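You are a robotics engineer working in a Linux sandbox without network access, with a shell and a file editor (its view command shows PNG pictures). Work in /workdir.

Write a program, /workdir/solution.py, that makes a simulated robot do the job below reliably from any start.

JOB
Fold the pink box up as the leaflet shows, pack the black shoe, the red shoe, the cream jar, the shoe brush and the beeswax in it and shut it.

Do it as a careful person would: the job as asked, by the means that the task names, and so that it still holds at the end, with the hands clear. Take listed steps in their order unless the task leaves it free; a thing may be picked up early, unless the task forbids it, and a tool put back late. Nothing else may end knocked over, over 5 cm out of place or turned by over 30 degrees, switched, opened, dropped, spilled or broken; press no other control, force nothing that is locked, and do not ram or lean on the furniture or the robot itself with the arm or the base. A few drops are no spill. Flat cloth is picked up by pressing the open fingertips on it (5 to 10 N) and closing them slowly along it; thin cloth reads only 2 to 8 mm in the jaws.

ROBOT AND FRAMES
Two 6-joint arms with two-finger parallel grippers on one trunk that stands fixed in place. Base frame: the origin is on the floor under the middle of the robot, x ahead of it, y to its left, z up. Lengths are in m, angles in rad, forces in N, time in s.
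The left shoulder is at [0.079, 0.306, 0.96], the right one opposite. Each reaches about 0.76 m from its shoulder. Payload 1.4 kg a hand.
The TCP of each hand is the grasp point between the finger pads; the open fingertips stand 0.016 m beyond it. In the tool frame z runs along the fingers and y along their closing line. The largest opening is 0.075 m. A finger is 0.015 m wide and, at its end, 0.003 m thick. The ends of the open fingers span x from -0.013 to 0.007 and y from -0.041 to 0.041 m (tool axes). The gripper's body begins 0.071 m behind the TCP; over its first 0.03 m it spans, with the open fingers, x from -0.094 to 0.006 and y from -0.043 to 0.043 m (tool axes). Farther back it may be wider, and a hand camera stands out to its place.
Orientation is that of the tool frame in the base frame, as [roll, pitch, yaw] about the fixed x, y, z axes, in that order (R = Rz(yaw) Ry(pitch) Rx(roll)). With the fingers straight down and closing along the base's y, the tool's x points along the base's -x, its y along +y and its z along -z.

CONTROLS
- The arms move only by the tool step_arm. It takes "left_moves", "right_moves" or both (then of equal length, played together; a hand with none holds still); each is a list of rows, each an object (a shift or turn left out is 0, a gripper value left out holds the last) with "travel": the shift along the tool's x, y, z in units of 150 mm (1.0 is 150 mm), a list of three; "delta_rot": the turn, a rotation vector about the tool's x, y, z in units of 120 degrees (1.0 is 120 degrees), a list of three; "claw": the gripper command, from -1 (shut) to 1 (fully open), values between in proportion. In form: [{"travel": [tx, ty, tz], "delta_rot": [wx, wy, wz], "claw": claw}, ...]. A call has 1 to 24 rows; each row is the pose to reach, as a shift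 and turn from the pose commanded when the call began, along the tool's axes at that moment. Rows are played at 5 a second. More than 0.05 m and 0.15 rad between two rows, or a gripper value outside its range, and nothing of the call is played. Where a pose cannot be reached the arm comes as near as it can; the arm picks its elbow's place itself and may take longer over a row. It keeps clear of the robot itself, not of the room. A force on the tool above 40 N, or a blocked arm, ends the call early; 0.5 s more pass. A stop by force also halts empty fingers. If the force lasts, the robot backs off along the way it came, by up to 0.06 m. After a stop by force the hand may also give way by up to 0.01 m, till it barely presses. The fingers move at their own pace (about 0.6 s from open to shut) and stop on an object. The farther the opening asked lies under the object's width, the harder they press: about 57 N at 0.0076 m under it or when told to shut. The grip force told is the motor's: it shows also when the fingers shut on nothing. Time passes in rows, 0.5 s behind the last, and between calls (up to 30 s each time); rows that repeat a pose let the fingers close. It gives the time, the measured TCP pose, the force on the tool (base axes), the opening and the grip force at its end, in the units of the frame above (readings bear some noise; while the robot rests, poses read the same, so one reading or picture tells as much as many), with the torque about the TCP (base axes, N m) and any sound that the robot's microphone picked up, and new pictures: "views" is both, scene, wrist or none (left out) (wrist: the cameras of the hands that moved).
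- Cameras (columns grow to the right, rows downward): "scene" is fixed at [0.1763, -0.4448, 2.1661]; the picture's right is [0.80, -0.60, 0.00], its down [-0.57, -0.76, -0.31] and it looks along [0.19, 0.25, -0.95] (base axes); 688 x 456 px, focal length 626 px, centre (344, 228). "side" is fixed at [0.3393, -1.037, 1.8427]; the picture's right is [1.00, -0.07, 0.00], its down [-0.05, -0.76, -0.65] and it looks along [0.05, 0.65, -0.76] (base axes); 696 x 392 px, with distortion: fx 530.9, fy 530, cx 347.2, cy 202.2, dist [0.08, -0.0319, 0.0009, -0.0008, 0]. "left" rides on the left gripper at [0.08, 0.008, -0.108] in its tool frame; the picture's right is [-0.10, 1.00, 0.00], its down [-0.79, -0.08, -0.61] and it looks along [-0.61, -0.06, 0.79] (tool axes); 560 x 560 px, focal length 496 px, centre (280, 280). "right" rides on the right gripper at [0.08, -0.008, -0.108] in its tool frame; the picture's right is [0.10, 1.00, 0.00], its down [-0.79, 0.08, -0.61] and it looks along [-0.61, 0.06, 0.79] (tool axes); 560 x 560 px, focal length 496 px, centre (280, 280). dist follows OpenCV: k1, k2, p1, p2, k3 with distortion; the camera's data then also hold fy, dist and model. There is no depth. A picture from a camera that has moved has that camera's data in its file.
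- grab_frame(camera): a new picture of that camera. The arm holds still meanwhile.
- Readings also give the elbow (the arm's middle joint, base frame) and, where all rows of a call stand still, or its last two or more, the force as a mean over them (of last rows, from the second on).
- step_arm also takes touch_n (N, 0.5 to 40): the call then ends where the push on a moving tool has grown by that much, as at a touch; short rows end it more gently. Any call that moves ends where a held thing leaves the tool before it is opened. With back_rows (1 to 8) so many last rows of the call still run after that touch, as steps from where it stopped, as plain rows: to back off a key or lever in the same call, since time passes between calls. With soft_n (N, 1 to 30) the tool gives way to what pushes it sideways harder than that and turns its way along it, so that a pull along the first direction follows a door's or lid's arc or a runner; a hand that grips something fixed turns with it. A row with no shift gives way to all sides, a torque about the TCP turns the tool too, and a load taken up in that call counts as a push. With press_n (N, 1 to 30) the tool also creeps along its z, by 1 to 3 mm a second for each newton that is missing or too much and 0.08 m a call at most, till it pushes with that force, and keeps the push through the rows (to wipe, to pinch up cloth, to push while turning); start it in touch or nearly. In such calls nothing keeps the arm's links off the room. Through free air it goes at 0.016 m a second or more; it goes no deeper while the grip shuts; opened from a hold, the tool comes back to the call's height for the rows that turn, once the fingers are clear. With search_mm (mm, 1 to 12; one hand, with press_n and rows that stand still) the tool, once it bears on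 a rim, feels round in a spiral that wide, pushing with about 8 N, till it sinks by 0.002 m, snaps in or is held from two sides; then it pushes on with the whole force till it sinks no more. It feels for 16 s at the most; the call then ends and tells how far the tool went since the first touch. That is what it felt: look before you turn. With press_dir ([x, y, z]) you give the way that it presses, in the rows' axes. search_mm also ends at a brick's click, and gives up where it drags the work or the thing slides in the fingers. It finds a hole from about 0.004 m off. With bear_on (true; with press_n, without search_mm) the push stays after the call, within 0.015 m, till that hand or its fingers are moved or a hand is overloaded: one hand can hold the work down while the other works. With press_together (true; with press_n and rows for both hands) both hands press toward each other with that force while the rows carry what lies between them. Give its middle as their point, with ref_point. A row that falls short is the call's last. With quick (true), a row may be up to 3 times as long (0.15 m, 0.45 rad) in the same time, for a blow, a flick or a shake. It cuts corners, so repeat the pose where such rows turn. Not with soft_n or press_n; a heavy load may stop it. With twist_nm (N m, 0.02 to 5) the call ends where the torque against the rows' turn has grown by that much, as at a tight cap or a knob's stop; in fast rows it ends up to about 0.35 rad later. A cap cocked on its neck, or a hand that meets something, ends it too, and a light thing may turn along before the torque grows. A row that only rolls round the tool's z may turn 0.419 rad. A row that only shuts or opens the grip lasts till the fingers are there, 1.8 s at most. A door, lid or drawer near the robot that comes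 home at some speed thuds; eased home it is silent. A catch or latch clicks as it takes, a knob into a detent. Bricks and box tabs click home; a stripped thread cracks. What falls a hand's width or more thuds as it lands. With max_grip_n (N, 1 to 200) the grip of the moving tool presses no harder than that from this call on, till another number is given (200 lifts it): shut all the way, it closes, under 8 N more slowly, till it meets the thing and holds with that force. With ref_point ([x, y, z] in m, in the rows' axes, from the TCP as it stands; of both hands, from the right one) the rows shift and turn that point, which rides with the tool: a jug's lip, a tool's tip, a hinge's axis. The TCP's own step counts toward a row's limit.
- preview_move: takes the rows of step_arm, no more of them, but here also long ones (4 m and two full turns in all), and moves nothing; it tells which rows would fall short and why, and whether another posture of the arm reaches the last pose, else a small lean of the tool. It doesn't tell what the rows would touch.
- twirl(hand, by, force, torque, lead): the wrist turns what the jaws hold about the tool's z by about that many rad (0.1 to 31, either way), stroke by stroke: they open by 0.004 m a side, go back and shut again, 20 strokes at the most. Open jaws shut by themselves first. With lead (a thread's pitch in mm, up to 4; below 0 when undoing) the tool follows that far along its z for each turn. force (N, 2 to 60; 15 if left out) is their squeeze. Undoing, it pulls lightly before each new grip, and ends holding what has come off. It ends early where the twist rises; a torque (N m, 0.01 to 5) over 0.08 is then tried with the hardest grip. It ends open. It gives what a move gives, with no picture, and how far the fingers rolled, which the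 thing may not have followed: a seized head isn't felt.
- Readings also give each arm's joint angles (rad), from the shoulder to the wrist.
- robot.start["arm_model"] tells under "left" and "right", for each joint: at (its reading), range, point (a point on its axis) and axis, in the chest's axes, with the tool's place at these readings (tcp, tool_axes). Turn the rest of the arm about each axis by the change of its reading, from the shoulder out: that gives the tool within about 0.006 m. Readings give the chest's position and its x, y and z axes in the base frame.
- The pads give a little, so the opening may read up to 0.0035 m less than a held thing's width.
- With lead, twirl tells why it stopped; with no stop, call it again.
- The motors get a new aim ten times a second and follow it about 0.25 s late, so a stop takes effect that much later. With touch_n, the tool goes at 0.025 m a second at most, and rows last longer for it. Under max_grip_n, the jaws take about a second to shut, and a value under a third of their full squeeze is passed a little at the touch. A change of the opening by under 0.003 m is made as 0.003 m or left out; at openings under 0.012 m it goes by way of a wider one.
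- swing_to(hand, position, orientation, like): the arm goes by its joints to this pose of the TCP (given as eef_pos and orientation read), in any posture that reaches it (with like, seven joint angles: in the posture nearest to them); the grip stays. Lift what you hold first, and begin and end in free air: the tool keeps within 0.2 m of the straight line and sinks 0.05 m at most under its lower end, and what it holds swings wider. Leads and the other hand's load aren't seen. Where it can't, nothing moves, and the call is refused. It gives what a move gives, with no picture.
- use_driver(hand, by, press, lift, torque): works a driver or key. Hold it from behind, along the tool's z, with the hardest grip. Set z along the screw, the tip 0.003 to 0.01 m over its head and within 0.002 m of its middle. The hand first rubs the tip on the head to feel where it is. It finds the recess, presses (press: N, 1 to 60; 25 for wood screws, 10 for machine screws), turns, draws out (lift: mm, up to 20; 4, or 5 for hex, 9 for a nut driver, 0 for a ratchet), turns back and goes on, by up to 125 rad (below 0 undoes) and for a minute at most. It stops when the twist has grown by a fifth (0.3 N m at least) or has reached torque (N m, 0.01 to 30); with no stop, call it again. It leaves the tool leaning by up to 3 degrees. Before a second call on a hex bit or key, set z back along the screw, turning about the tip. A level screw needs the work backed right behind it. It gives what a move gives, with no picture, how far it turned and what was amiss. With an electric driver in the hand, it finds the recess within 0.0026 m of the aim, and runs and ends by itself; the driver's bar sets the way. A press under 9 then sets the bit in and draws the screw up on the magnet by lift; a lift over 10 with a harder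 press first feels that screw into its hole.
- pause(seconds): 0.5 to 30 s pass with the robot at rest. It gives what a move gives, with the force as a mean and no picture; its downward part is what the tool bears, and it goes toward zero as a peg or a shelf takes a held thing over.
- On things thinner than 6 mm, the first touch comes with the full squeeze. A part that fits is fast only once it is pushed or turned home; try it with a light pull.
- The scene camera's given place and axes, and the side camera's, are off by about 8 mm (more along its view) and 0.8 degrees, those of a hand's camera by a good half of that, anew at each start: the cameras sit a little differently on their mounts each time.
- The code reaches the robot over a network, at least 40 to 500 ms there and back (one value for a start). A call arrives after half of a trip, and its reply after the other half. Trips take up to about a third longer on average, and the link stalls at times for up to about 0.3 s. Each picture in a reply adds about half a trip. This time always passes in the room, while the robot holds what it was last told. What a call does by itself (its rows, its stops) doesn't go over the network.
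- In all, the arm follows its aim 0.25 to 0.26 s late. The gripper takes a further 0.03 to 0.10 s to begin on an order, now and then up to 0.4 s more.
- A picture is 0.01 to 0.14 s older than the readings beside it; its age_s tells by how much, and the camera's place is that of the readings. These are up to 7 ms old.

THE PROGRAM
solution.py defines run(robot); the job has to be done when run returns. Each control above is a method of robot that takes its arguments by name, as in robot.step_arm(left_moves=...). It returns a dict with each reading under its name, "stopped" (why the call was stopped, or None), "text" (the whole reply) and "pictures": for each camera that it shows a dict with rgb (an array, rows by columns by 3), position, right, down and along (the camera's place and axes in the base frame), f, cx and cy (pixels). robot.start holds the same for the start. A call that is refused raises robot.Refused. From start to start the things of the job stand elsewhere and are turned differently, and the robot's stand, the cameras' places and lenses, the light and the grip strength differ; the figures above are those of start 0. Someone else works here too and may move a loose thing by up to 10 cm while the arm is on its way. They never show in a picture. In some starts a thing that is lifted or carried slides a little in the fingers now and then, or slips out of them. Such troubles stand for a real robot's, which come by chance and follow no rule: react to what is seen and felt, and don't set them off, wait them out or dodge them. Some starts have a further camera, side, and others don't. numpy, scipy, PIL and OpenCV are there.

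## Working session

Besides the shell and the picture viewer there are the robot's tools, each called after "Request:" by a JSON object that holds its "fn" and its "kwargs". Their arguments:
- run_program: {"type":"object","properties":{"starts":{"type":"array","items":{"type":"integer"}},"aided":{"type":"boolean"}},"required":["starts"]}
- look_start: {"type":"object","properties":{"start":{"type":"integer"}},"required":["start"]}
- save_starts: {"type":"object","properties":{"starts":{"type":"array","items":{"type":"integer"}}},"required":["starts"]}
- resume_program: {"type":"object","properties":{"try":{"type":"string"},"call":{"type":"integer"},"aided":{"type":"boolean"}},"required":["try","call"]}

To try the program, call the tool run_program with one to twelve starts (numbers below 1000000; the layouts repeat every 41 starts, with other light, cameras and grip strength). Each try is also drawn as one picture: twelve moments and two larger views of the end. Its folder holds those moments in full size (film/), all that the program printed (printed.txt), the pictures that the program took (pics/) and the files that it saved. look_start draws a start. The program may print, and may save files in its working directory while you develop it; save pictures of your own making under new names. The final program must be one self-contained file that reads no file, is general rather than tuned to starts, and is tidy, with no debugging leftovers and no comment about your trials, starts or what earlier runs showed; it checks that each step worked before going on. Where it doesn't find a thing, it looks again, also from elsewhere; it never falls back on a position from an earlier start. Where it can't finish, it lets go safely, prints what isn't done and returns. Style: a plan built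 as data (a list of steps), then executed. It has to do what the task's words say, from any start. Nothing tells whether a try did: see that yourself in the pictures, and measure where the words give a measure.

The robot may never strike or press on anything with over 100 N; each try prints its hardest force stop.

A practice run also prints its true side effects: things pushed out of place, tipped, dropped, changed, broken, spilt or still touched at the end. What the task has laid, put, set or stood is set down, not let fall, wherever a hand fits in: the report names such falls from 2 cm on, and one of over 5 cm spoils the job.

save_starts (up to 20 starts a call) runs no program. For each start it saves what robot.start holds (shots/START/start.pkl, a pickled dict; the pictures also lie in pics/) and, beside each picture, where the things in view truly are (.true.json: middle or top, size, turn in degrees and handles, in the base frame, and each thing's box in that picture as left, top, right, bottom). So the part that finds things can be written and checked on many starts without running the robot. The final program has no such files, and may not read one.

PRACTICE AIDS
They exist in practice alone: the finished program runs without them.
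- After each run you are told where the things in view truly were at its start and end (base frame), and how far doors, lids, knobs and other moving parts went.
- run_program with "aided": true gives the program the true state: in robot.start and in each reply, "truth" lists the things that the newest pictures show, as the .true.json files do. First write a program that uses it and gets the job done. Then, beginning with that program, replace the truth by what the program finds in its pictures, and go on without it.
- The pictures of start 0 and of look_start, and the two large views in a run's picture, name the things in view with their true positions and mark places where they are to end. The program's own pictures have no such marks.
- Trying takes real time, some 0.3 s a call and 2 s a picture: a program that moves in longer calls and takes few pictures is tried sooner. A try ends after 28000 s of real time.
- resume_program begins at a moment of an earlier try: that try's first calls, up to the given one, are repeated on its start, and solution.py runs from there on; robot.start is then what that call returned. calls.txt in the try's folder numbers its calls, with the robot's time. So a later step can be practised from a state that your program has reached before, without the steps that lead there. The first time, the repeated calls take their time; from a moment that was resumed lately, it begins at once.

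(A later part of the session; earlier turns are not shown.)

```bash
cd /workdir; cat > /tmp/e4.py <<'E'
import sys; sys.path.insert(0,'/workdir')
from ed import *
sub('h_pack.py','''        self.manner = skew, tilt, play  #D
''','')
sub('h_pack.py','self.gap = min(self.width + 2 * play, OPEN)','self.gap = min(self.width / cos(skew) + 2 * play, OPEN)')
sub('h_pack.py','(15,) if plain else (15, 7))','(15,) if plain else (15, 5))')
sub('h_pack.py','''        self.cost = abs(pitch) / 10 + abs(skew) / 4 + abs(tilt) / 3 + abs(along) / 6 + (self.width > wide)
''','''        self.cost = abs(pitch) / 10 + abs(skew) / 4 + abs(tilt) / 3 + abs(along) / 6 + (15 - play) / 4 + (self.width > wide)
''')
sub('h_pack.py','''    picks = [Grasp(name, *choice, *manner) for manner in manners for choice in choices]
    for pick in picks:
        pick.cost += 2 * (pick.gap < pick.width + 20)
    return Ways(picks, NOTHING), [Grasp(name, *choice, play=1) for choice in choices]
''','''    picks = [Grasp(name, *choice, *manner) for manner in manners for choice in choices]
    return Ways(picks, NOTHING), [Grasp(name, *choice, play=1) for choice in choices]
''')
between('h_pack.py','''    def __init__(self, cell, name, obstacles):''','    def best(self, goal','''    def __init__(self, cell, name, obstacles):
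        for plain in (True, False):
            picks, places = grasps(name, plain)
            found = {arm: picks.open_to(arm, cell.things[name], obstacles, -3 if plain else 4) for arm in cell.arms.values()}
            self.hope = max((room - pick.cost for options in found.values() for pick, room, _ in options), default=-np.inf)
            if self.hope > 8:
                break
        self.allowance = np.clip(8 - self.hope, 0, 30)      # a thing that is hard to take is taken all the same
        self.hope, self.options, self.easy = self.hope + self.allowance, [], False
        for arm, options in found.items():
            best = {pick.kind: (room, pick.given(arm, cell.things[name])) for pick, room, _ in reversed(options)}
            if best:
                self.options.append((arm, best, Ways([place for place in places if place.kind in best], NOTHING)))
            self.easy |= plain and any(abs(pick.kind[1]) <= 15 and room > 7 for room, pick in best.values())

''')
sub('h_pack.py','''                if min(room, its_room) - pick.cost > best[0]:
                    best = min(room, its_room) - pick.cost, [pick, place.given(arm, goal)]
''','''                score = min(min(room, its_room) - pick.cost + self.allowance, room)
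                if score > best[0]:
                    best = score, [pick, place.given(arm, goal)]
''')
sub('k_run.py','''            return (score, ways) if score > EASY or handy or not nearer() else (EASY, nearer())''',
'''            return (score, ways) if (score > EASY and not transfers.allowance) or handy or not nearer() else (EASY, nearer())''')

between('j_shut.py','    def on_lid(','def shut_ways','''    def on_lid(self, slope, lean=45, back=-0.3, down=4.5):
        off = CARD / 2 + FINGER_END * abs(sin(lean - slope))
        x, z = off * sin(slope) - self.reach * cos(slope), self.WALL + self.reach * sin(slope) + off * cos(slope)
        return self.at(np.array([0, 0, TIP]), x, z, lean, (back, -down))

    def feel_lid(self, lean=45):
        """The lid's slope, and how far along it the fingertips stand. They sink in a little as they press."""
        x, _, z = apply(inverse(self.frame) @ self.arm.tool(), (0, 0, TIP)) - (0, 0, self.WALL)
        off = CARD / 2 + FINGER_END * abs(sin(lean - bearing(-x, z))) - 0.19 * length(self.arm.push())
        return bearing(-x, z) - bearing(np.hypot(x, z), off), np.hypot(x, z)

    def outline(self):
        start = self.behind(self.rest - 10)
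        return [[Pose(shift(z=60) @ start.tool, self.GAP), start, self.behind(70), self.behind(98), self.hooked(78)],
                [self.hooked(56), self.hooked(36), self.on_lid(31, -12), self.on_lid(28, 15), self.on_lid(0, 0, 0, 13)],
                [self.on_lid(26), self.on_lid(8, 45, -4.5, 12)]][self.phase]


class Shoehorn(Finger):
    """A fingertip folds the lid's flap in and goes down with it, till its edge is behind the front wall."""

    DEPTH, RADIUS, LOWEST = 138.1, 24.0, 46.0

    def tip(self, x, z, push=0.0):
        return self.at(x + 2.7, z, 20, 60.0, (-push, 0), inner=True)

    def on_flap(self, slope, flap, push=0.0, off=0.0):
        """On the flap's face, or so far before it, with the lid at a slope and the flap at an angle to the lid."""
        x = Sweep.LID * cos(slope) + self.RADIUS * cos(flap - slope) + CARD / 2 * sin(flap - slope) - self.DEPTH
        z = Sweep.WALL + Sweep.LID * sin(slope) - self.RADIUS * sin(flap - slope) + CARD / 2 * cos(flap - slope)
        return self.tip(x + off, max(z, self.LOWEST), push)

    def outline(self):
        return [self.tip(32, 95), self.on_flap(24, 67, off=18), self.on_flap(22, 90, 3), self.on_flap(13, 106, 6)]


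''')
between('j_shut.py','def tuck_flap','def shut_lid','''def steer_flap_in(cell, sweep, horn, higher):
    """One hand presses the lid down while the other holds its flap in; the first leans against that push."""
    def both(slope, flap, push, down=None):
        down = down or 4.5 + 0.7 * push
        cell.move({sweep.arm: [sweep.on_lid(slope - 0.3 * (down - 9) * (down > 9), 45, -0.3 - max(0.75 * push, 0.38 * down - 1), down)],
                   horn.arm: [horn.on_flap(slope + higher, flap, push)]}, step=4, turn=3)
        show(("A", slope, "%.1f" % sweep.feel_lid()[0]), sweep); show("   B", horn)  #D

    slope, sweep.reach = sweep.feel_lid()
    slope = np.clip(slope, 18, 30)
    horn.arm.move(horn.on_flap(slope + higher, 67, off=18))
    horn.arm.settle()
    horn.arm.move(horn.on_flap(slope + higher, 67, off=3), step=8)
    for share, flap, push in ((0.25, 80, 2), (0.6, 95, 3.6)):
        both(slope + (20 - slope) * share, flap, push)
    for push in (5.2, 6.5, 8, 9.5):
        both(20, 110, push)
        if horn.place()[0] < -9:
            break
    for slope in (17, 14, 12):
        both(slope, 93 + slope, push)
    for down in (11, 14, 17, 20, 23):
        if sweep.feel_lid()[0] < 9 or horn.place()[0] > -2:
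            break
        both(8, 98, 4.5, down)
    inside = sweep.feel_lid()[0] < 10.5 and horn.place()[0] < -2
    cell.move({sweep.arm: [sweep.on_lid(6, 45, -1, 9) if inside else sweep.on_lid(14)], horn.arm: [horn.tip(15, 53)]}, step=4, turn=3)
    horn.arm.move(horn.tip(32, 75))
    return inside


def tuck_flap(cell, sweep, horn):
    """The lid would spring open if it were let go, so it stays under the fingers till its flap is in."""
    travel(horn.arm, horn.outline()[0])
    cell.world.set_angle("lid", 90 - sweep.feel_lid()[0], 3)
    with contextlib.suppress(Stuck):
        check_box(cell, [horn.arm.hand], sweep, horn)
    print("  lid felt", sweep.feel_lid(), believed(cell.world), truebox())  #D
    for higher in (0, -2.5, 2.5, 0):
        if steer_flap_in(cell, sweep, horn, higher):
            break
        sweep.arm.move(sweep.on_lid(25, 45, -1.5, 3), step=4)
    else:
        raise Stuck("the lid's flap would not go in")
    park(cell, horn.arm.hand)
    sweep.arm.move(sweep.on_lid(4, 20, 0, 12), sweep.on_lid(0, 0, 0, 13), sweep.on_lid(0, 0, 0, 13), step=4)
    show("home", sweep)
    sweep.arm.move(sweep.on_lid(0, 0, 0, 0.1), step=5)
    sweep.arm.move(Pose(shift(z=50) @ sweep.arm.goal.tool), step=8)


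''')
between('j_shut.py','def shut_lid',None,'''def shut_lid(cell, _, sweep, pinch, *later):
    world, before, horn = cell.world, cell.world.box(), later[-1]
    take_places(cell, sweep, pinch)
    horn.follow(before, world.box())
    try:
        lower_lid(cell, sweep, pinch)
        tuck_flap(cell, sweep, horn)
        world.set_angle("lid flap", 86, 3)
    finally:
        world.set_angle("back wall", 70, 30)
        world.set_angle("lid", 70, 30)


''')
sub('j_shut.py','''        self.frame, self.rest, self.phase = crease_frame(angles, "back wall"), angles["back wall"] + angles["lid"], phase
''','''        self.frame, self.rest, self.phase = crease_frame(angles, "back wall"), angles["back wall"] + angles["lid"], phase
        self.reach = 54.0
''')
sub('j_shut.py','''    cell.world.set_angle("back wall", 60, 30)
''','')
sub('j_shut.py','''    cell.world.set_angle("lid", 12, 30)
''','''    cell.world.set_angle("lid", 12, 3)
''')
sub('j_shut.py','''    cell.world.set_angle("lid", 64, 30)
''','''    cell.world.set_angle("lid", 64, 3)
''')
sub('j_shut.py','''surface({**angles, "back wall": 90, "lid": 64}, FRONT + ["lid flap"])''','''surface({**angles, "back wall": 90, "lid": 77}, FRONT + ["lid flap"])''')
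sub('/workdir/dryrun.py','''look_for = lambda''','''Sweep.feel_lid0 = Sweep.feel_lid
Sweep.feel_lid = lambda s, lean=45: (s.feel_lid0()[0] - 0.19 * length(s.arm.push()), s.feel_lid0()[1])
_shut = shut_lid
def _s(cell, *a):
    _shut(cell, *a); cell.world.set_angle('lid', 90, 1); cell.world.set_angle('back wall', 90, 1)
PLAN[-1][2][0].act = _s
look_for = lambda''')
E
python3 /tmp/e4.py; V=1 python3 dryrun.py 18 | cut -c1-170 | tail -32; python3 dryrun.py 21
```

```text
== DO right back ear score 17 at [360. -15. 180.] Grip r{pitch-75, sense-1, ahead50} Hold l{}
== STAGE 3 fold the front wall up, over and into its slots
== DO front wall score 14 at [360. -15. 180.] Roll l{sense-1, along0, pitch10} Hold r{}
== STAGE 4 raise the back wall with the lid
== DO back wall score 22 at [360. -15. 180.] LidStroke r{sense1, along-60, pitch0} Pinch l{}
== STAGE 5 fold the lid's wings in
== station [410.   0.  90.] 1.48
== leg [360. -15. 180.] [410.   0.  90.] 25 of 25 left
== DO right wing score 17 at [410.   0.  90.] Grip l{pitch40, sense1, ahead25} Pinch r{}
== DO left wing score 15 at [410.   0.  90.] Grip r{pitch-40, sense-1, ahead50} Pinch l{}
== STAGE 6 fold the lid's flap in
== station [470. -15.  90.] 0.79
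== leg [410.   0.  90.] [470. -15.  90.] 5 of 5 left
== DO lid flap score 19 at [470. -15.  90.] Grip l{pitch-30, sense-1, ahead25} Pinch r{}
== STAGE 7 pack the things
== aside cream jar 7 right [ 199. -373.   26.] [ 219. -573.   60.]
== DO red shoe score 22 at [470. -15.  90.] Grasp l{}(0, 0, 0) c0 Grasp l{}(0, 0, 0) c4
== aside cream jar 7 right [ 199. -373.   26.] [ 219. -573.   60.]
== DO shoe brush score 17 at [470. -15.  90.] Grasp r{}(0, 0, 0) c0 Grasp r{}(0, 0, 0) c4
== aside cream jar 7 right [ 199. -373.   26.] [ 219. -573.   60.]
== DO beeswax score 20 at [470. -15.  90.] Grasp r{}(0, -15, 0) c2 Grasp r{}(0, -15, 0) c5
== aside cream jar 8 right [ 199. -373.   26.] [ 444. -398.    0.]
== DO black shoe score 13 at [470. -15.  90.] Grasp l{}(0, -15, 0) c2 Grasp l{}(0, -15, 0) c5
== aside cream jar 8 right [ 199. -373.   26.] [ 444. -398.    0.]
== DO cream jar score 12 at [470. -15.  90.] Grasp r{}(0, 0, 0) c0 Grasp r{}(0, 0, 0) c4
== DO cream jar score 20 at [470. -15.  90.] Grasp r{}(0, 0, 0) c0 Grasp r{}(0, 0, 0) c4
== STAGE 8 shut the lid
== station [350.  -15.    7.5] 0.31
== leg [470. -15.  90.] [350.  -15.    7.5] 25 of 25 right
== DO lid score 15 at [350.  -15.    7.5] Sweep l{} Pinch r{} Sweep l{} Sweep l{} Shoehorn r{sense1, along0, pitch0}
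The box is folded, packed and shut.
18 The box is folded, packed and shut. | calls 437 cpu 12 legs 6 aside 6 setbacks 0 long 0 scores 13 14 12 14 22 22 22 17 14 22 17 15 19 22 17 20 13 12 20 15
21 The box is folded, packed and shut. | calls 479 cpu 13 legs 7 aside 8 setbacks 0 long 0 scores 17 21 14 11 22 22 19 16 13 22 17 15 16 22 18 15 13 12 15 15
```

```bash
cd /workdir; cat > /tmp/e5.py <<'E'
import sys; sys.path.insert(0,'/workdir')
from ed import *
between('j_shut.py','    try:\n        lower_lid',None,'''    likely = {"back wall": 50, "lid": 45}
    try:
        lower_lid(cell, sweep, pinch)
        tuck_flap(cell, sweep, horn)
        likely = {"back wall": 90, "lid": 90}
        world.set_angle("lid flap", 86, 3)
    finally:
        for crease, angle in likely.items():
            world.set_angle(crease, angle, 30)


''')
E
python3 /tmp/e5.py; ./mk.sh empty.py; rm -rf old/src11; cp -r src old/src11; (./alldry.sh > v/alldry.out 2>&1 &)
```

```text
(no output)
```

Request:
{"fn": "run_program", "kwargs": {"starts": [18,0,11,22,7,2,3,4,13,14], "aided": true}}

```text
start 18: the program crashed; ended at 91 s after 57 calls; force stops 0; side effects: none; picture: runs/098_start18/film.png
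truly, at the start (base frame, m): pink box middle [0.369, -0.078, 0.741], turned -2.0 degrees; black shoe middle [0.467, 0.286, 0.755], turned 96.0 degrees; pink box inside top [0.369, -0.077, 0.743], turned -2.0 degrees; red shoe middle [0.308, 0.339, 0.755], turned -48.0 degrees; cream jar middle [0.199, -0.373, 0.755], turned 26.0 degrees; shoe brush middle [0.521, -0.323, 0.753], turned -135.0 degrees; beeswax middle [0.433, -0.295, 0.751], turned -139.0 degrees; pink box inner wall middle [0.363, -0.215, 0.741], turned to 0.0 degrees (shut 90.0, open 0.0); pink box wall top middle [0.364, -0.192, 0.741], turned to -0.0 degrees (shut 90.0, open 0.0); pink box front wall middle [0.365, -0.168, 0.741], turned to -0.0 degrees (shut 90.0, open 0.0); pink box left front ear middle [0.223, -0.164, 0.741], turned to 0.0 degrees (shut 90.0, open 0.0); pink box left side middle [0.227, -0.072, 0.741], turned to 0.0 degrees (shut 90.0, open 0.0); pink box right front ear middle [0.507, -0.175, 0.741], turned to 0.0 degrees (shut 90.0, open 0.0); orange last forepart middle [0.326, -0.445, 0.767], turned -90.0 degrees; pink box right side middle [0.511, -0.084, 0.741], turned to 0.0 degrees (shut 90.0, open 0.0); pink box back wall middle [0.372, 0.011, 0.741], turned to -0.0 degrees (shut 90.0, open 0.0)
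truly, at the end (base frame, m): pink box middle [0.369, -0.078, 0.741], turned -2.0 degrees; black shoe middle [0.467, 0.286, 0.755], turned 96.0 degrees; pink box inside top [0.369, -0.077, 0.743], turned -2.0 degrees; red shoe middle [0.308, 0.339, 0.755], turned -48.0 degrees; cream jar middle [0.199, -0.373, 0.755], turned 26.0 degrees; shoe brush middle [0.521, -0.323, 0.753], turned -135.0 degrees; beeswax middle [0.432, -0.296, 0.751], turned -139.0 degrees; red last forepart middle [0.327, -0.53, 0.767], turned -90.0 degrees; green last forepart middle [0.326, -0.615, 0.767], turned -90.0 degrees; orange last forepart middle [0.326, -0.445, 0.767], turned -90.0 degrees; yellow last forepart middle [0.471, -0.53, 0.767], turned -90.0 degrees; blue last forepart middle [0.471, -0.615, 0.767], turned -90.0 degrees
truly, parts that move: pink box inner wall turns from 90 (shut) to 0 (open) degrees: 0 at the start, 0 to 0 on the way, 0 at the end; pink box wall top turns from 90 (shut) to 0 (open) degrees: -0 at the start, -0 to -0 on the way, -0 at the end; pink box front wall turns from 90 (shut) to 0 (open) degrees: -0 at the start, -0 to -0 on the way, -0 at the end; pink box left front ear turns from 90 (shut) to 0 (open) degrees: 0 at the start, 0 to 0 on the way, 0 at the end; pink box left side turns from 90 (shut) to 0 (open) degrees: 0 at the start, 0 to 0 on the way, 0 at the end; pink box right front ear turns from 90 (shut) to 0 (open) degrees: 0 at the start, 0 to 0 on the way, 0 at the end; pink box right side turns from 90 (shut) to 0 (open) degrees: 0 at the start, 0 to 0 on the way, 0 at the end; pink box back wall turns from 90 (shut) to 0 (open) degrees: -0 at the start, -0 to -0 on the way, -0 at the end
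Setback: the beeswax is not between the jaws
Traceback (most recent call last):
  File "solution.py", line 2465, in run
    if not finish(cell, advance, steps):
           ~~~~~~^^^^^^^^^^^^^^^^^^^^^^
  File "solution.py", line 2450, in finish
    advance(cell, [step for step in steps if not step.done(cell)])
    ~~~~~~~^^^^^^^^^^^^^^^^^^^^^^^^^^^^^^^^^^^^^^^^^^^^^^^^^^^^^^^
  File "solution.py", line 2532, in _deveasiest
    checkpoint(cell, '%04d' % DEV.calls); return _easiest(cell, steps)
    ~~~~~~~~~~^^^^^^^^^^^^^^^^^^^^^^^^^^
  File "solution.py", line 2519, in checkpoint
    pickle.dump(d, open('ck_%s.pkl' % name, 'wb')); print('CHECKPOINT', name, 'call', DEV.calls, 't%.0f' % cell.readings['time'], 'cpu%.0f' % (time.process_time() - DEV.t0))
    ~~~~~~~~~~~^^^^^^^^^^^^^^^^^^^^^^^^^^^^^^^^^^^
_pickle.PicklingError: Can't pickle <class '<run_path>.Pose'>: import of module '<run_path>' failed

start 0: the program crashed; ended at 206 s after 121 calls; force stops 0; side effects: none; picture: runs/098_start0/film.png
truly, at the start (base frame, m): pink box middle [0.485, -0.171, 0.741], turned -10.0 degrees; black shoe middle [0.433, 0.234, 0.755], turned 76.0 degrees; pink box inside top [0.486, -0.169, 0.743], turned -10.0 degrees; red shoe middle [0.579, 0.262, 0.755], turned 170.0 degrees; cream jar middle [0.422, -0.427, 0.755], turned 22.0 degrees; shoe brush middle [0.709, -0.358, 0.753], turned -76.0 degrees; beeswax middle [0.328, -0.376, 0.751], turned -150.0 degrees; red last forepart middle [0.427, -0.63, 0.767], turned -90.0 degrees; orange last forepart middle [0.426, -0.545, 0.767], turned -90.0 degrees; green last forepart middle [0.426, -0.715, 0.767], turned -90.0 degrees; yellow last forepart middle [0.571, -0.63, 0.767], turned -90.0 degrees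; blue last forepart middle [0.571, -0.715, 0.767], turned -90.0 degrees; pink box inner wall middle [0.463, -0.306, 0.741], turned to 0.0 degrees (shut 90.0, open 0.0); pink box left front ear middle [0.33, -0.237, 0.741], turned to 0.0 degrees (shut 90.0, open 0.0); pink box left lid wing middle [0.384, 0.026, 0.741], turned to 0.0 degrees (shut 90.0, open 0.0); pink box wall top middle [0.466, -0.283, 0.741], turned to -0.0 degrees (shut 90.0, open 0.0)
truly, at the end (base frame, m): pink box middle [0.403, -0.132, 0.741], turned 110.0 degrees; black shoe middle [0.433, 0.234, 0.755], turned 76.0 degrees; pink box inside top [0.401, -0.133, 0.743], turned 110.0 degrees; red shoe middle [0.579, 0.262, 0.755], turned 170.0 degrees; cream jar middle [0.422, -0.427, 0.755], turned 22.0 degrees; shoe brush middle [0.709, -0.358, 0.753], turned -76.0 degrees; beeswax middle [0.328, -0.376, 0.751], turned -150.0 degrees; orange last forepart middle [0.426, -0.545, 0.767], turned -90.0 degrees; red last forepart middle [0.427, -0.63, 0.767], turned -90.0 degrees; green last forepart middle [0.426, -0.715, 0.767], turned -90.0 degrees; pink box left lid wing middle [0.28, -0.316, 0.742], turned to 0.2 degrees (shut 90.0, open 0.0); pink box left back ear middle [0.366, -0.296, 0.742], turned to 0.0 degrees (shut 90.0, open 0.0); pink box lid flap middle [0.163, -0.218, 0.741], turned to -0.0 degrees (shut 90.0, open 0.0); yellow last forepart middle [0.571, -0.63, 0.767], turned -90.0 degrees; pink box lid middle [0.239, -0.191, 0.741], turned to -0.2 degrees (shut 90.0, open 0.0)
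truly, parts that move: pink box inner wall turns from 90 (shut) to 0 (open) degrees: 0 at the start, 0 to 0.2 on the way, 0.2 at the end; pink box left front ear turns from 90 (shut) to 0 (open) degrees: 0 at the start, 0 to 0.1 on the way, 0.1 at the end; pink box left lid wing turns from 90 (shut) to 0 (open) degrees: 0 at the start, 0 to 0.2 on the way, 0.2 at the end; pink box wall top turns from 90 (shut) to 0 (open) degrees: -0 at the start, -0.1 to -0 on the way, -0.1 at the end; pink box left back ear turns from 90 (shut) to 0 (open) degrees: 0 at the start, 0 to 0.1 on the way, 0 at the end; pink box lid flap turns from 90 (shut) to 0 (open) degrees: 0 at the start, 0 to 0 on the way, -0 at the end; pink box lid turns from 90 (shut) to 0 (open) degrees: -0 at the start, -0.2 to 0.1 on the way, -0.2 at the end; pink box back wall turns from 90 (shut) to 0 (open) degrees: -0 at the start, -0 to 0.1 on the way, 0.1 at the end
Traceback (most recent call last):
  File "solution.py", line 2465, in run
    if not finish(cell, advance, steps):
           ~~~~~~^^^^^^^^^^^^^^^^^^^^^^
  File "solution.py", line 2450, in finish
    advance(cell, [step for step in steps if not step.done(cell)])
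    ~~~~~~~^^^^^^^^^^^^^^^^^^^^^^^^^^^^^^^^^^^^^^^^^^^^^^^^^^^^^^^
  File "solution.py", line 2532, in _deveasiest
    checkpoint(cell, '%04d' % DEV.calls); return _easiest(cell, steps)
    ~~~~~~~~~~^^^^^^^^^^^^^^^^^^^^^^^^^^
  File "solution.py", line 2519, in checkpoint
    pickle.dump(d, open('ck_%s.pkl' % name, 'wb')); print('CHECKPOINT', name, 'call', DEV.calls, 't%.0f' % cell.readings['time'], 'cpu%.0f' % (time.process_time() - DEV.t0))
    ~~~~~~~~~~~^^^^^^^^^^^^^^^^^^^^^^^^^^^^^^^^^^^
_pickle.PicklingError: Can't pickle <class '<run_path>.Pose'>: import of module '<run_path>' failed

start 11: the program crashed; ended at 291 s after 160 calls; force stops 0; side effects: none; picture: runs/098_start11/film.png
truly, at the start (base frame, m): pink box middle [0.522, -0.094, 0.741], turned -23.0 degrees; black shoe middle [0.385, 0.218, 0.755], turned 162.0 degrees; pink box inside top [0.522, -0.093, 0.743], turned -23.0 degrees; red shoe middle [0.485, 0.268, 0.755], turned 19.0 degrees; cream jar middle [0.558, -0.346, 0.755], turned 175.0 degrees; shoe brush middle [0.573, -0.453, 0.753], turned -92.0 degrees; beeswax middle [0.363, -0.323, 0.751], turned 11.0 degrees; pink box left back ear middle [0.427, 0.044, 0.741], turned to 0.0 degrees (shut 90.0, open 0.0); pink box left side middle [0.391, -0.038, 0.741], turned to 0.0 degrees (shut 90.0, open 0.0); pink box left lid wing middle [0.471, 0.121, 0.741], turned to 0.0 degrees (shut 90.0, open 0.0); pink box left front ear middle [0.355, -0.122, 0.741], turned to 0.0 degrees (shut 90.0, open 0.0); orange last forepart middle [0.426, -0.545, 0.767], turned -90.0 degrees; pink box back wall middle [0.558, -0.012, 0.741], turned to -0.0 degrees (shut 90.0, open 0.0); red last forepart middle [0.427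, -0.63, 0.767], turned -90.0 degrees; pink box lid middle [0.591, 0.066, 0.741], turned to -0.0 degrees (shut 90.0, open 0.0); pink box front wall middle [0.486, -0.177, 0.741], turned to -0.0 degrees (shut 90.0, open 0.0)
truly, at the end (base frame, m): pink box middle [0.414, 0.104, 0.741], turned 67.0 degrees; black shoe middle [0.356, -0.429, 0.755], turned 122.0 degrees; pink box inside top [0.413, 0.104, 0.743], turned 67.0 degrees; red shoe middle [0.553, 0.322, 0.755], turned 91.0 degrees; cream jar middle [0.558, -0.346, 0.755], turned 175.0 degrees; shoe brush middle [0.573, -0.453, 0.753], turned -92.0 degrees; beeswax middle [0.363, -0.323, 0.751], turned 11.0 degrees; orange last forepart middle [0.426, -0.545, 0.767], turned -90.0 degrees; red last forepart middle [0.427, -0.63, 0.767], turned -90.0 degrees; green last forepart middle [0.426, -0.715, 0.767], turned -90.0 degrees; pink box right lid wing middle [0.304, 0.295, 0.742], turned to 0.1 degrees (shut 90.0, open 0.0); pink box right back ear middle [0.389, 0.269, 0.742], turned to 0.1 degrees (shut 90.0, open 0.0); pink box lid flap middle [0.181, 0.205, 0.741], turned to 0.0 degrees (shut 90.0, open 0.0); yellow last forepart middle [0.571, -0.63, 0.767], turned -90.0 degrees
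truly, parts that move: pink box left back ear turns from 90 (shut) to 0 (open) degrees: 0 at the start, 0 to 0.2 on the way, 0.2 at the end; pink box left side turns from 90 (shut) to 0 (open) degrees: 0 at the start, 0 to 83.7 on the way, 41.6 at the end; pink box left lid wing turns from 90 (shut) to 0 (open) degrees: 0 at the start, 0 to 0.2 on the way, 0.2 at the end; pink box left front ear turns from 90 (shut) to 0 (open) degrees: 0 at the start, 0 to 0 on the way, 0 at the end; pink box back wall turns from 90 (shut) to 0 (open) degrees: -0 at the start, -0.1 to 0.1 on the way, 0 at the end; pink box lid turns from 90 (shut) to 0 (open) degrees: -0 at the start, -0.1 to 0.1 on the way, -0.1 at the end; pink box front wall turns from 90 (shut) to 0 (open) degrees: -0 at the start, -0 to 0.1 on the way, 0.1 at the end; pink box lid flap turns from 90 (shut) to 0 (open) degrees: 0 at the start, 0 to 0 on the way, 0 at the end
Traceback (most recent call last):
  File "solution.py", line 2465, in run
    if not finish(cell, advance, steps):
           ~~~~~~^^^^^^^^^^^^^^^^^^^^^^
  File "solution.py", line 2450, in finish
    advance(cell, [step for step in steps if not step.done(cell)])
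    ~~~~~~~^^^^^^^^^^^^^^^^^^^^^^^^^^^^^^^^^^^^^^^^^^^^^^^^^^^^^^^
  File "solution.py", line 2532, in _deveasiest
    checkpoint(cell, '%04d' % DEV.calls); return _easiest(cell, steps)
    ~~~~~~~~~~^^^^^^^^^^^^^^^^^^^^^^^^^^
  File "solution.py", line 2519, in checkpoint
    pickle.dump(d, open('ck_%s.pkl' % name, 'wb')); print('CHECKPOINT', name, 'call', DEV.calls, 't%.0f' % cell.readings['time'], 'cpu%.0f' % (time.process_time() - DEV.t0))
    ~~~~~~~~~~~^^^^^^^^^^^^^^^^^^^^^^^^^^^^^^^^^^^
_pickle.PicklingError: Can't pickle <class '<run_path>.Pose'>: import of module '<run_path>' failed

start 22: the program crashed; ended at 171 s after 109 calls; force stops 0; side effects: none; picture: runs/098_start22/film.png
truly, at the start (base frame, m): pink box middle [0.398, -0.135, 0.741], turned -166.0 degrees; black shoe middle [0.522, 0.179, 0.755], turned -105.0 degrees; pink box inside top [0.398, -0.137, 0.743], turned -166.0 degrees; red shoe middle [0.352, 0.156, 0.755], turned 172.0 degrees; cream jar middle [0.477, -0.497, 0.755], turned -161.0 degrees; shoe brush middle [0.257, -0.568, 0.753], turned -62.0 degrees; beeswax middle [0.358, -0.461, 0.751], turned -105.0 degrees; pink box inner wall middle [0.365, -0.002, 0.741], turned to 0.0 degrees (shut 90.0, open 0.0); pink box wall top middle [0.371, -0.025, 0.741], turned to -0.0 degrees (shut 90.0, open 0.0); pink box right front ear middle [0.238, -0.081, 0.741], turned to 0.0 degrees (shut 90.0, open 0.0); pink box front wall middle [0.376, -0.048, 0.741], turned to -0.0 degrees (shut 90.0, open 0.0); pink box right side middle [0.26, -0.169, 0.741], turned to 0.0 degrees (shut 90.0, open 0.0); orange last forepart middle [0.326, -0.645, 0.767], turned -90.0 degrees; pink box left front ear middle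 [0.514, -0.012, 0.741], turned to 0.0 degrees (shut 90.0, open 0.0); red last forepart middle [0.327, -0.73, 0.767], turned -90.0 degrees; pink box right back ear middle [0.282, -0.256, 0.741], turned to 0.0 degrees (shut 90.0, open 0.0)
truly, at the end (base frame, m): pink box middle [0.388, -0.136, 0.741], turned 113.0 degrees; black shoe middle [0.522, 0.179, 0.755], turned -105.0 degrees; pink box inside top [0.387, -0.137, 0.743], turned 113.0 degrees; red shoe middle [0.352, 0.156, 0.755], turned 172.0 degrees; cream jar middle [0.477, -0.497, 0.755], turned -161.0 degrees; shoe brush middle [0.257, -0.568, 0.753], turned -62.0 degrees; beeswax middle [0.358, -0.461, 0.751], turned -105.0 degrees; orange last forepart middle [0.326, -0.645, 0.767], turned -90.0 degrees; red last forepart middle [0.327, -0.73, 0.767], turned -90.0 degrees; pink box left lid wing middle [0.279, -0.328, 0.742], turned to 0.1 degrees (shut 90.0, open 0.0); green last forepart middle [0.326, -0.815, 0.767], turned -90.0 degrees; yellow last forepart middle [0.471, -0.73, 0.767], turned -90.0 degrees; pink box left back ear middle [0.363, -0.302, 0.742], turned to 0.1 degrees (shut 90.0, open 0.0); pink box lid flap middle [0.155, -0.237, 0.741], turned to -0.0 degrees (shut 90.0, open 0.0); blue last forepart middle [0.471, -0.815, 0.767], turned -90.0 degrees; pink box lid middle [0.228, -0.206, 0.742], turned to -0.0 degrees (shut 90.0, open 0.0)
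truly, parts that move: pink box inner wall turns from 90 (shut) to 0 (open) degrees: 0 at the start, 0 to 0 on the way, -0 at the end; pink box wall top turns from 90 (shut) to 0 (open) degrees: -0 at the start, -0 to 0.3 on the way, 0.3 at the end; pink box right front ear turns from 90 (shut) to 0 (open) degrees: 0 at the start, 0 to 0.1 on the way, 0 at the end; pink box front wall turns from 90 (shut) to 0 (open) degrees: -0 at the start, -0 to 0.1 on the way, 0.1 at the end; pink box right side turns from 90 (shut) to 0 (open) degrees: 0 at the start, 0 to 89.7 on the way, 44.7 at the end; pink box left front ear turns from 90 (shut) to 0 (open) degrees: 0 at the start, 0 to 0.2 on the way, 0.1 at the end; pink box right back ear turns from 90 (shut) to 0 (open) degrees: 0 at the start, 0 to 0.1 on the way, 0.1 at the end; pink box right lid wing turns from 90 (shut) to 0 (open) degrees: 0 at the start, 0 to 0.1 on the way, 0.1 at the end
Traceback (most recent call last):
  File "solution.py", line 2465, in run
    if not finish(cell, advance, steps):
           ~~~~~~^^^^^^^^^^^^^^^^^^^^^^
  File "solution.py", line 2450, in finish
    advance(cell, [step for step in steps if not step.done(cell)])
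    ~~~~~~~^^^^^^^^^^^^^^^^^^^^^^^^^^^^^^^^^^^^^^^^^^^^^^^^^^^^^^^
  File "solution.py", line 2532, in _deveasiest
    checkpoint(cell, '%04d' % DEV.calls); return _easiest(cell, steps)
    ~~~~~~~~~~^^^^^^^^^^^^^^^^^^^^^^^^^^
  File "solution.py", line 2519, in checkpoint
    pickle.dump(d, open('ck_%s.pkl' % name, 'wb')); print('CHECKPOINT', name, 'call', DEV.calls, 't%.0f' % cell.readings['time'], 'cpu%.0f' % (time.process_time() - DEV.t0))
    ~~~~~~~~~~~^^^^^^^^^^^^^^^^^^^^^^^^^^^^^^^^^^^
_pickle.PicklingError: Can't pickle <class '<run_path>.Pose'>: import of module '<run_path>' failed

start 7: the program crashed; ended at 164 s after 101 calls; force stops 0; side effects: none; picture: runs/098_start7/film.png
truly, at the start (base frame, m): pink box middle [0.485, -0.169, 0.741], turned 12.0 degrees; black shoe middle [0.36, 0.208, 0.755], turned -85.0 degrees; pink box inside top [0.485, -0.168, 0.743], turned 12.0 degrees; red shoe middle [0.583, 0.215, 0.755], turned 178.0 degrees; cream jar middle [0.438, -0.402, 0.755], turned 103.0 degrees; shoe brush middle [0.62, -0.454, 0.753], turned -61.0 degrees; beeswax middle [0.522, -0.384, 0.751], turned 82.0 degrees; pink box left lid wing middle [0.319, -0.024, 0.741], turned to 0.0 degrees (shut 90.0, open 0.0); pink box left back ear middle [0.328, -0.112, 0.741], turned to 0.0 degrees (shut 90.0, open 0.0); pink box lid middle [0.449, 0.001, 0.741], turned to 0.0 degrees (shut 90.0, open 0.0); pink box lid flap middle [0.432, 0.08, 0.741], turned to 0.0 degrees (shut 90.0, open 0.0); pink box back wall middle [0.466, -0.081, 0.741], turned to -0.0 degrees (shut 90.0, open 0.0); pink box left side middle [0.346, -0.199, 0.741], turned to 0.0 degrees (shut 90.0, open 0.0); orange last forepart middle [0.376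, -0.595, 0.767], turned -90.0 degrees; red last forepart middle [0.377, -0.68, 0.767], turned -90.0 degrees; pink box right lid wing middle [0.577, 0.031, 0.741], turned to 0.0 degrees (shut 90.0, open 0.0)
truly, at the end (base frame, m): pink box middle [0.383, -0.133, 0.741], turned 111.0 degrees; black shoe middle [0.36, 0.208, 0.755], turned -85.0 degrees; pink box inside top [0.381, -0.133, 0.743], turned 111.0 degrees; red shoe middle [0.583, 0.215, 0.755], turned 178.0 degrees; cream jar middle [0.438, -0.402, 0.755], turned 103.0 degrees; shoe brush middle [0.62, -0.454, 0.753], turned -61.0 degrees; beeswax middle [0.522, -0.384, 0.751], turned 82.0 degrees; orange last forepart middle [0.376, -0.595, 0.767], turned -90.0 degrees; red last forepart middle [0.377, -0.68, 0.767], turned -90.0 degrees; pink box left lid wing middle [0.264, -0.319, 0.742], turned to 0.3 degrees (shut 90.0, open 0.0); green last forepart middle [0.376, -0.765, 0.767], turned -90.0 degrees; pink box left back ear middle [0.35, -0.297, 0.742], turned to 0.1 degrees (shut 90.0, open 0.0); yellow last forepart middle [0.521, -0.68, 0.767], turned -90.0 degrees; pink box lid flap middle [0.145, -0.223, 0.742], turned to 0.2 degrees (shut 90.0, open 0.0); pink box lid middle [0.22, -0.195, 0.742], turned to -0.1 degrees (shut 90.0, open 0.0); blue last forepart middle [0.521, -0.765, 0.767], turned -90.0 degrees
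truly, parts that move: pink box left lid wing turns from 90 (shut) to 0 (open) degrees: 0 at the start, 0 to 0.3 on the way, 0.3 at the end; pink box left back ear turns from 90 (shut) to 0 (open) degrees: 0 at the start, -0.1 to 0.1 on the way, 0.1 at the end; pink box lid turns from 90 (shut) to 0 (open) degrees: 0 at the start, -0.1 to 0.1 on the way, -0.1 at the end; pink box lid flap turns from 90 (shut) to 0 (open) degrees: 0 at the start, 0 to 0.2 on the way, 0.2 at the end; pink box back wall turns from 90 (shut) to 0 (open) degrees: -0 at the start, -0.1 to 0.1 on the way, 0.1 at the end; pink box left side turns from 90 (shut) to 0 (open) degrees: 0 at the start, 0 to 0.2 on the way, 0.2 at the end; pink box right lid wing turns from 90 (shut) to 0 (open) degrees: 0 at the start, 0 to 0.1 on the way, 0.1 at the end; pink box left front ear turns from 90 (shut) to 0 (open) degrees: 0 at the start, 0 to 0 on the way, 0 at the end
Traceback (most recent call last):
  File "solution.py", line 2465, in run
    if not finish(cell, advance, steps):
           ~~~~~~^^^^^^^^^^^^^^^^^^^^^^
  File "solution.py", line 2450, in finish
    advance(cell, [step for step in steps if not step.done(cell)])
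    ~~~~~~~^^^^^^^^^^^^^^^^^^^^^^^^^^^^^^^^^^^^^^^^^^^^^^^^^^^^^^^
  File "solution.py", line 2532, in _deveasiest
    checkpoint(cell, '%04d' % DEV.calls); return _easiest(cell, steps)
    ~~~~~~~~~~^^^^^^^^^^^^^^^^^^^^^^^^^^
  File "solution.py", line 2519, in checkpoint
    pickle.dump(d, open('ck_%s.pkl' % name, 'wb')); print('CHECKPOINT', name, 'call', DEV.calls, 't%.0f' % cell.readings['time'], 'cpu%.0f' % (time.process_time() - DEV.t0))
    ~~~~~~~~~~~^^^^^^^^^^^^^^^^^^^^^^^^^^^^^^^^^^^
_pickle.PicklingError: Can't pickle <class '<run_path>.Pose'>: import of module '<run_path>' failed

start 2: the program crashed; ended at 197 s after 104 calls; force stops 0; side effects: none; picture: runs/098_start2/film.png
truly, at the start (base frame, m): pink box middle [0.415, -0.175, 0.741], turned 7.0 degrees; black shoe middle [0.505, 0.173, 0.755], turned -90.0 degrees; pink box inside top [0.414, -0.173, 0.743], turned 7.0 degrees; red shoe middle [0.376, 0.261, 0.755], turned -102.0 degrees; cream jar middle [0.502, -0.533, 0.755], turned 102.0 degrees; shoe brush middle [0.508, -0.435, 0.753], turned -108.0 degrees; beeswax middle [0.283, -0.383, 0.751], turned -7.0 degrees; orange last forepart middle [0.376, -0.545, 0.767], turned -90.0 degrees; red last forepart middle [0.377, -0.63, 0.767], turned -90.0 degrees; green last forepart middle [0.376, -0.715, 0.767], turned -90.0 degrees; pink box lid flap middle [0.386, 0.078, 0.741], turned to 0.0 degrees (shut 90.0, open 0.0); pink box left front ear middle [0.284, -0.281, 0.741], turned to 0.0 degrees (shut 90.0, open 0.0); yellow last forepart middle [0.521, -0.63, 0.767], turned -90.0 degrees; pink box inner wall middle [0.43, -0.311, 0.741], turned to 0.0 degrees (shut 90.0, open 0.0); pink box lid middle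 [0.395, -0.001, 0.741], turned to -0.0 degrees (shut 90.0, open 0.0); pink box wall top middle [0.428, -0.287, 0.741], turned to -0.0 degrees (shut 90.0, open 0.0)
truly, at the end (base frame, m): pink box middle [0.375, -0.093, 0.741], turned 117.0 degrees; black shoe middle [0.505, 0.173, 0.755], turned -90.0 degrees; pink box inside top [0.373, -0.094, 0.743], turned 117.0 degrees; red shoe middle [0.376, 0.261, 0.755], turned -102.0 degrees; cream jar middle [0.502, -0.533, 0.755], turned 102.0 degrees; shoe brush middle [0.508, -0.435, 0.753], turned -108.0 degrees; beeswax middle [0.283, -0.383, 0.751], turned -7.0 degrees; orange last forepart middle [0.376, -0.545, 0.767], turned -90.0 degrees; red last forepart middle [0.377, -0.63, 0.767], turned -90.0 degrees; green last forepart middle [0.376, -0.715, 0.767], turned -90.0 degrees; pink box left lid wing middle [0.276, -0.29, 0.742], turned to 0.2 degrees (shut 90.0, open 0.0); yellow last forepart middle [0.521, -0.63, 0.767], turned -90.0 degrees; blue last forepart middle [0.521, -0.715, 0.767], turned -90.0 degrees; pink box left back ear middle [0.358, -0.26, 0.742], turned to 0.1 degrees (shut 90.0, open 0.0); pink box lid flap middle [0.147, -0.206, 0.741], turned to -0.0 degrees (shut 90.0, open 0.0)
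truly, parts that move: pink box lid flap turns from 90 (shut) to 0 (open) degrees: 0 at the start, 0 to 0 on the way, -0 at the end; pink box left front ear turns from 90 (shut) to 0 (open) degrees: 0 at the start, 0 to 0.1 on the way, 0.1 at the end; pink box inner wall turns from 90 (shut) to 0 (open) degrees: 0 at the start, 0 to 0.2 on the way, 0.1 at the end; pink box lid turns from 90 (shut) to 0 (open) degrees: -0 at the start, -0.1 to 0.1 on the way, -0.1 at the end; pink box wall top turns from 90 (shut) to 0 (open) degrees: -0 at the start, -0.1 to -0 on the way, -0.1 at the end; pink box left side turns from 90 (shut) to 0 (open) degrees: 0 at the start, 0 to 0.1 on the way, 0.1 at the end; pink box right lid wing turns from 90 (shut) to 0 (open) degrees: 0 at the start, 0 to 0 on the way, 0 at the end; pink box right back ear turns from 90 (shut) to 0 (open) degrees: 0 at the start, 0 to 0.4 on the way, 0.4 at the end
Traceback (most recent call last):
  File "solution.py", line 2465, in run
    if not finish(cell, advance, steps):
           ~~~~~~^^^^^^^^^^^^^^^^^^^^^^
  File "solution.py", line 2450, in finish
    advance(cell, [step for step in steps if not step.done(cell)])
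    ~~~~~~~^^^^^^^^^^^^^^^^^^^^^^^^^^^^^^^^^^^^^^^^^^^^^^^^^^^^^^^
  File "solution.py", line 2532, in _deveasiest
    checkpoint(cell, '%04d' % DEV.calls); return _easiest(cell, steps)
    ~~~~~~~~~~^^^^^^^^^^^^^^^^^^^^^^^^^^
  File "solution.py", line 2519, in checkpoint
    pickle.dump(d, open('ck_%s.pkl' % name, 'wb')); print('CHECKPOINT', name, 'call', DEV.calls, 't%.0f' % cell.readings['time'], 'cpu%.0f' % (time.process_time() - DEV.t0))
    ~~~~~~~~~~~^^^^^^^^^^^^^^^^^^^^^^^^^^^^^^^^^^^
_pickle.PicklingError: Can't pickle <class '<run_path>.Pose'>: import of module '<run_path>' failed

start 3: the program crashed; ended at 171 s after 103 calls; force stops 0; side effects: none; picture: runs/098_start3/film.png
truly, at the start (base frame, m): pink box middle [0.441, -0.044, 0.741], turned 5.0 degrees; black shoe middle [0.668, 0.235, 0.755], turned -164.0 degrees; pink box inside top [0.441, -0.042, 0.743], turned 5.0 degrees; red shoe middle [0.498, 0.294, 0.755], turned -121.0 degrees; cream jar middle [0.452, -0.285, 0.755], turned -104.0 degrees; shoe brush middle [0.581, -0.284, 0.753], turned -113.0 degrees; beeswax middle [0.681, -0.281, 0.751], turned 173.0 degrees; pink box left lid wing middle [0.293, 0.119, 0.741], turned to 0.0 degrees (shut 90.0, open 0.0); pink box left front ear middle [0.309, -0.149, 0.741], turned to 0.0 degrees (shut 90.0, open 0.0); pink box inner wall middle [0.454, -0.181, 0.741], turned to 0.0 degrees (shut 90.0, open 0.0); pink box left back ear middle [0.292, 0.031, 0.741], turned to 0.0 degrees (shut 90.0, open 0.0); pink box wall top middle [0.452, -0.157, 0.741], turned to -0.0 degrees (shut 90.0, open 0.0); pink box lid middle [0.425, 0.129, 0.741], turned to -0.0 degrees (shut 90.0, open 0.0); pink box front wall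 middle [0.45, -0.134, 0.741], turned to -0.0 degrees (shut 90.0, open 0.0); pink box lid flap middle [0.417, 0.209, 0.741], turned to 0.0 degrees (shut 90.0, open 0.0); pink box back wall middle [0.433, 0.045, 0.741], turned to -0.0 degrees (shut 90.0, open 0.0)
truly, at the end (base frame, m): pink box middle [0.401, 0.073, 0.741], turned 66.0 degrees; black shoe middle [0.668, 0.235, 0.755], turned -164.0 degrees; pink box inside top [0.399, 0.074, 0.743], turned 66.0 degrees; red shoe middle [0.563, 0.287, 0.755], turned -128.0 degrees; cream jar middle [0.452, -0.285, 0.755], turned -104.0 degrees; shoe brush middle [0.581, -0.284, 0.753], turned -113.0 degrees; beeswax middle [0.681, -0.281, 0.751], turned 173.0 degrees; red last forepart middle [0.427, -0.53, 0.767], turned -90.0 degrees; green last forepart middle [0.426, -0.615, 0.767], turned -90.0 degrees; orange last forepart middle [0.426, -0.445, 0.767], turned -90.0 degrees; pink box right lid wing middle [0.293, 0.266, 0.742], turned to 0.3 degrees (shut 90.0, open 0.0); pink box right back ear middle [0.377, 0.239, 0.742], turned to 0.1 degrees (shut 90.0, open 0.0); yellow last forepart middle [0.571, -0.53, 0.767], turned -90.0 degrees; blue last forepart middle [0.571, -0.615, 0.767], turned -90.0 degrees
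truly, parts that move: pink box left lid wing turns from 90 (shut) to 0 (open) degrees: 0 at the start, 0 to 0.1 on the way, 0.1 at the end; pink box left front ear turns from 90 (shut) to 0 (open) degrees: 0 at the start, 0 to 0 on the way, 0 at the end; pink box inner wall turns from 90 (shut) to 0 (open) degrees: 0 at the start, 0 to 0 on the way, 0 at the end; pink box left back ear turns from 90 (shut) to 0 (open) degrees: 0 at the start, 0 to 0 on the way, 0 at the end; pink box wall top turns from 90 (shut) to 0 (open) degrees: -0 at the start, -0 to 0.1 on the way, 0.1 at the end; pink box lid turns from 90 (shut) to 0 (open) degrees: -0 at the start, -0.1 to 0.1 on the way, -0.1 at the end; pink box front wall turns from 90 (shut) to 0 (open) degrees: -0 at the start, -0 to 0.1 on the way, 0.1 at the end; pink box lid flap turns from 90 (shut) to 0 (open) degrees: 0 at the start, 0 to 0 on the way, 0 at the end
Traceback (most recent call last):
  File "solution.py", line 2465, in run
    if not finish(cell, advance, steps):
           ~~~~~~^^^^^^^^^^^^^^^^^^^^^^
  File "solution.py", line 2450, in finish
    advance(cell, [step for step in steps if not step.done(cell)])
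    ~~~~~~~^^^^^^^^^^^^^^^^^^^^^^^^^^^^^^^^^^^^^^^^^^^^^^^^^^^^^^^
  File "solution.py", line 2532, in _deveasiest
    checkpoint(cell, '%04d' % DEV.calls); return _easiest(cell, steps)
    ~~~~~~~~~~^^^^^^^^^^^^^^^^^^^^^^^^^^
  File "solution.py", line 2519, in checkpoint
    pickle.dump(d, open('ck_%s.pkl' % name, 'wb')); print('CHECKPOINT', name, 'call', DEV.calls, 't%.0f' % cell.readings['time'], 'cpu%.0f' % (time.process_time() - DEV.t0))
    ~~~~~~~~~~~^^^^^^^^^^^^^^^^^^^^^^^^^^^^^^^^^^^
_pickle.PicklingError: Can't pickle <class '<run_path>.Pose'>: import of module '<run_path>' failed

start 4: the program crashed; ended at 123 s after 72 calls; force stops 0; side effects: none; picture: runs/098_start4/film.png
truly, at the start (base frame, m): pink box middle [0.318, -0.143, 0.741], turned -171.0 degrees; black shoe middle [0.446, 0.13, 0.755], turned 124.0 degrees; pink box inside top [0.319, -0.145, 0.743], turned -171.0 degrees; red shoe middle [0.406, 0.236, 0.755], turned -104.0 degrees; cream jar middle [0.51, -0.239, 0.755], turned 85.0 degrees; shoe brush middle [0.269, -0.491, 0.753], turned 12.0 degrees; beeswax middle [0.525, -0.425, 0.751], turned 84.0 degrees; pink box inner wall middle [0.297, -0.008, 0.741], turned to 0.0 degrees (shut 90.0, open 0.0); pink box wall top middle [0.301, -0.031, 0.741], turned to -0.0 degrees (shut 90.0, open 0.0); pink box front wall middle [0.304, -0.054, 0.741], turned to -0.0 degrees (shut 90.0, open 0.0); pink box back wall middle [0.333, -0.232, 0.741], turned to -0.0 degrees (shut 90.0, open 0.0); pink box lid middle [0.346, -0.315, 0.741], turned to 0.0 degrees (shut 90.0, open 0.0); pink box right front ear middle [0.164, -0.075, 0.741], turned to 0.0 degrees (shut 90.0, open 0.0); pink box right back ear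 middle [0.192, -0.253, 0.741], turned to 0.0 degrees (shut 90.0, open 0.0); pink box right lid wing middle [0.215, -0.338, 0.741], turned to 0.0 degrees (shut 90.0, open 0.0); pink box left front ear middle [0.444, -0.031, 0.741], turned to 0.0 degrees (shut 90.0, open 0.0)
truly, at the end (base frame, m): pink box middle [0.318, -0.143, 0.741], turned -171.0 degrees; black shoe middle [0.395, 0.102, 0.755], turned 111.0 degrees; pink box inside top [0.319, -0.145, 0.743], turned -171.0 degrees; red shoe middle [0.406, 0.236, 0.755], turned -104.0 degrees; cream jar middle [0.362, -0.48, 0.755], turned -13.0 degrees; shoe brush middle [0.269, -0.491, 0.753], turned 12.0 degrees; beeswax middle [0.525, -0.425, 0.751], turned 84.0 degrees; orange last forepart middle [0.276, -0.595, 0.767], turned -90.0 degrees; red last forepart middle [0.277, -0.68, 0.767], turned -90.0 degrees; green last forepart middle [0.276, -0.765, 0.767], turned -90.0 degrees; pink box right lid wing middle [0.215, -0.338, 0.741], turned to 0.0 degrees (shut 90.0, open 0.0); yellow last forepart middle [0.421, -0.68, 0.767], turned -90.0 degrees; pink box lid flap middle [0.358, -0.394, 0.741], turned to 0.0 degrees (shut 90.0, open 0.0); blue last forepart middle [0.421, -0.765, 0.767], turned -90.0 degrees; pink box lid middle [0.346, -0.315, 0.741], turned to 0.0 degrees (shut 90.0, open 0.0); pink box right back ear middle [0.192, -0.253, 0.741], turned to 0.0 degrees (shut 90.0, open 0.0)
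truly, parts that move: pink box inner wall turns from 90 (shut) to 0 (open) degrees: 0 at the start, 0 to 0 on the way, 0 at the end; pink box wall top turns from 90 (shut) to 0 (open) degrees: -0 at the start, -0 to -0 on the way, -0 at the end; pink box front wall turns from 90 (shut) to 0 (open) degrees: -0 at the start, -0 to -0 on the way, -0 at the end; pink box back wall turns from 90 (shut) to 0 (open) degrees: -0 at the start, -0 to -0 on the way, -0 at the end; pink box lid turns from 90 (shut) to 0 (open) degrees: 0 at the start, 0 to 0 on the way, 0 at the end; pink box right front ear turns from 90 (shut) to 0 (open) degrees: 0 at the start, 0 to 0 on the way, 0 at the end; pink box right back ear turns from 90 (shut) to 0 (open) degrees: 0 at the start, 0 to 0 on the way, 0 at the end; pink box right lid wing turns from 90 (shut) to 0 (open) degrees: 0 at the start, 0 to 0 on the way, 0 at the end
Setback: the black shoe is not between the jaws
Traceback (most recent call last):
  File "solution.py", line 2465, in run
    if not finish(cell, advance, steps):
           ~~~~~~^^^^^^^^^^^^^^^^^^^^^^
  File "solution.py", line 2450, in finish
    advance(cell, [step for step in steps if not step.done(cell)])
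    ~~~~~~~^^^^^^^^^^^^^^^^^^^^^^^^^^^^^^^^^^^^^^^^^^^^^^^^^^^^^^^
  File "solution.py", line 2532, in _deveasiest
    checkpoint(cell, '%04d' % DEV.calls); return _easiest(cell, steps)
    ~~~~~~~~~~^^^^^^^^^^^^^^^^^^^^^^^^^^
  File "solution.py", line 2519, in checkpoint
    pickle.dump(d, open('ck_%s.pkl' % name, 'wb')); print('CHECKPOINT', name, 'call', DEV.calls, 't%.0f' % cell.readings['time'], 'cpu%.0f' % (time.process_time() - DEV.t0))
    ~~~~~~~~~~~^^^^^^^^^^^^^^^^^^^^^^^^^^^^^^^^^^^
_pickle.PicklingError: Can't pickle <class '<run_path>.Pose'>: import of module '<run_path>' failed

start 13: the program crashed; ended at 88 s after 69 calls; force stops 0; side effects: none; picture: runs/098_start13/film.png
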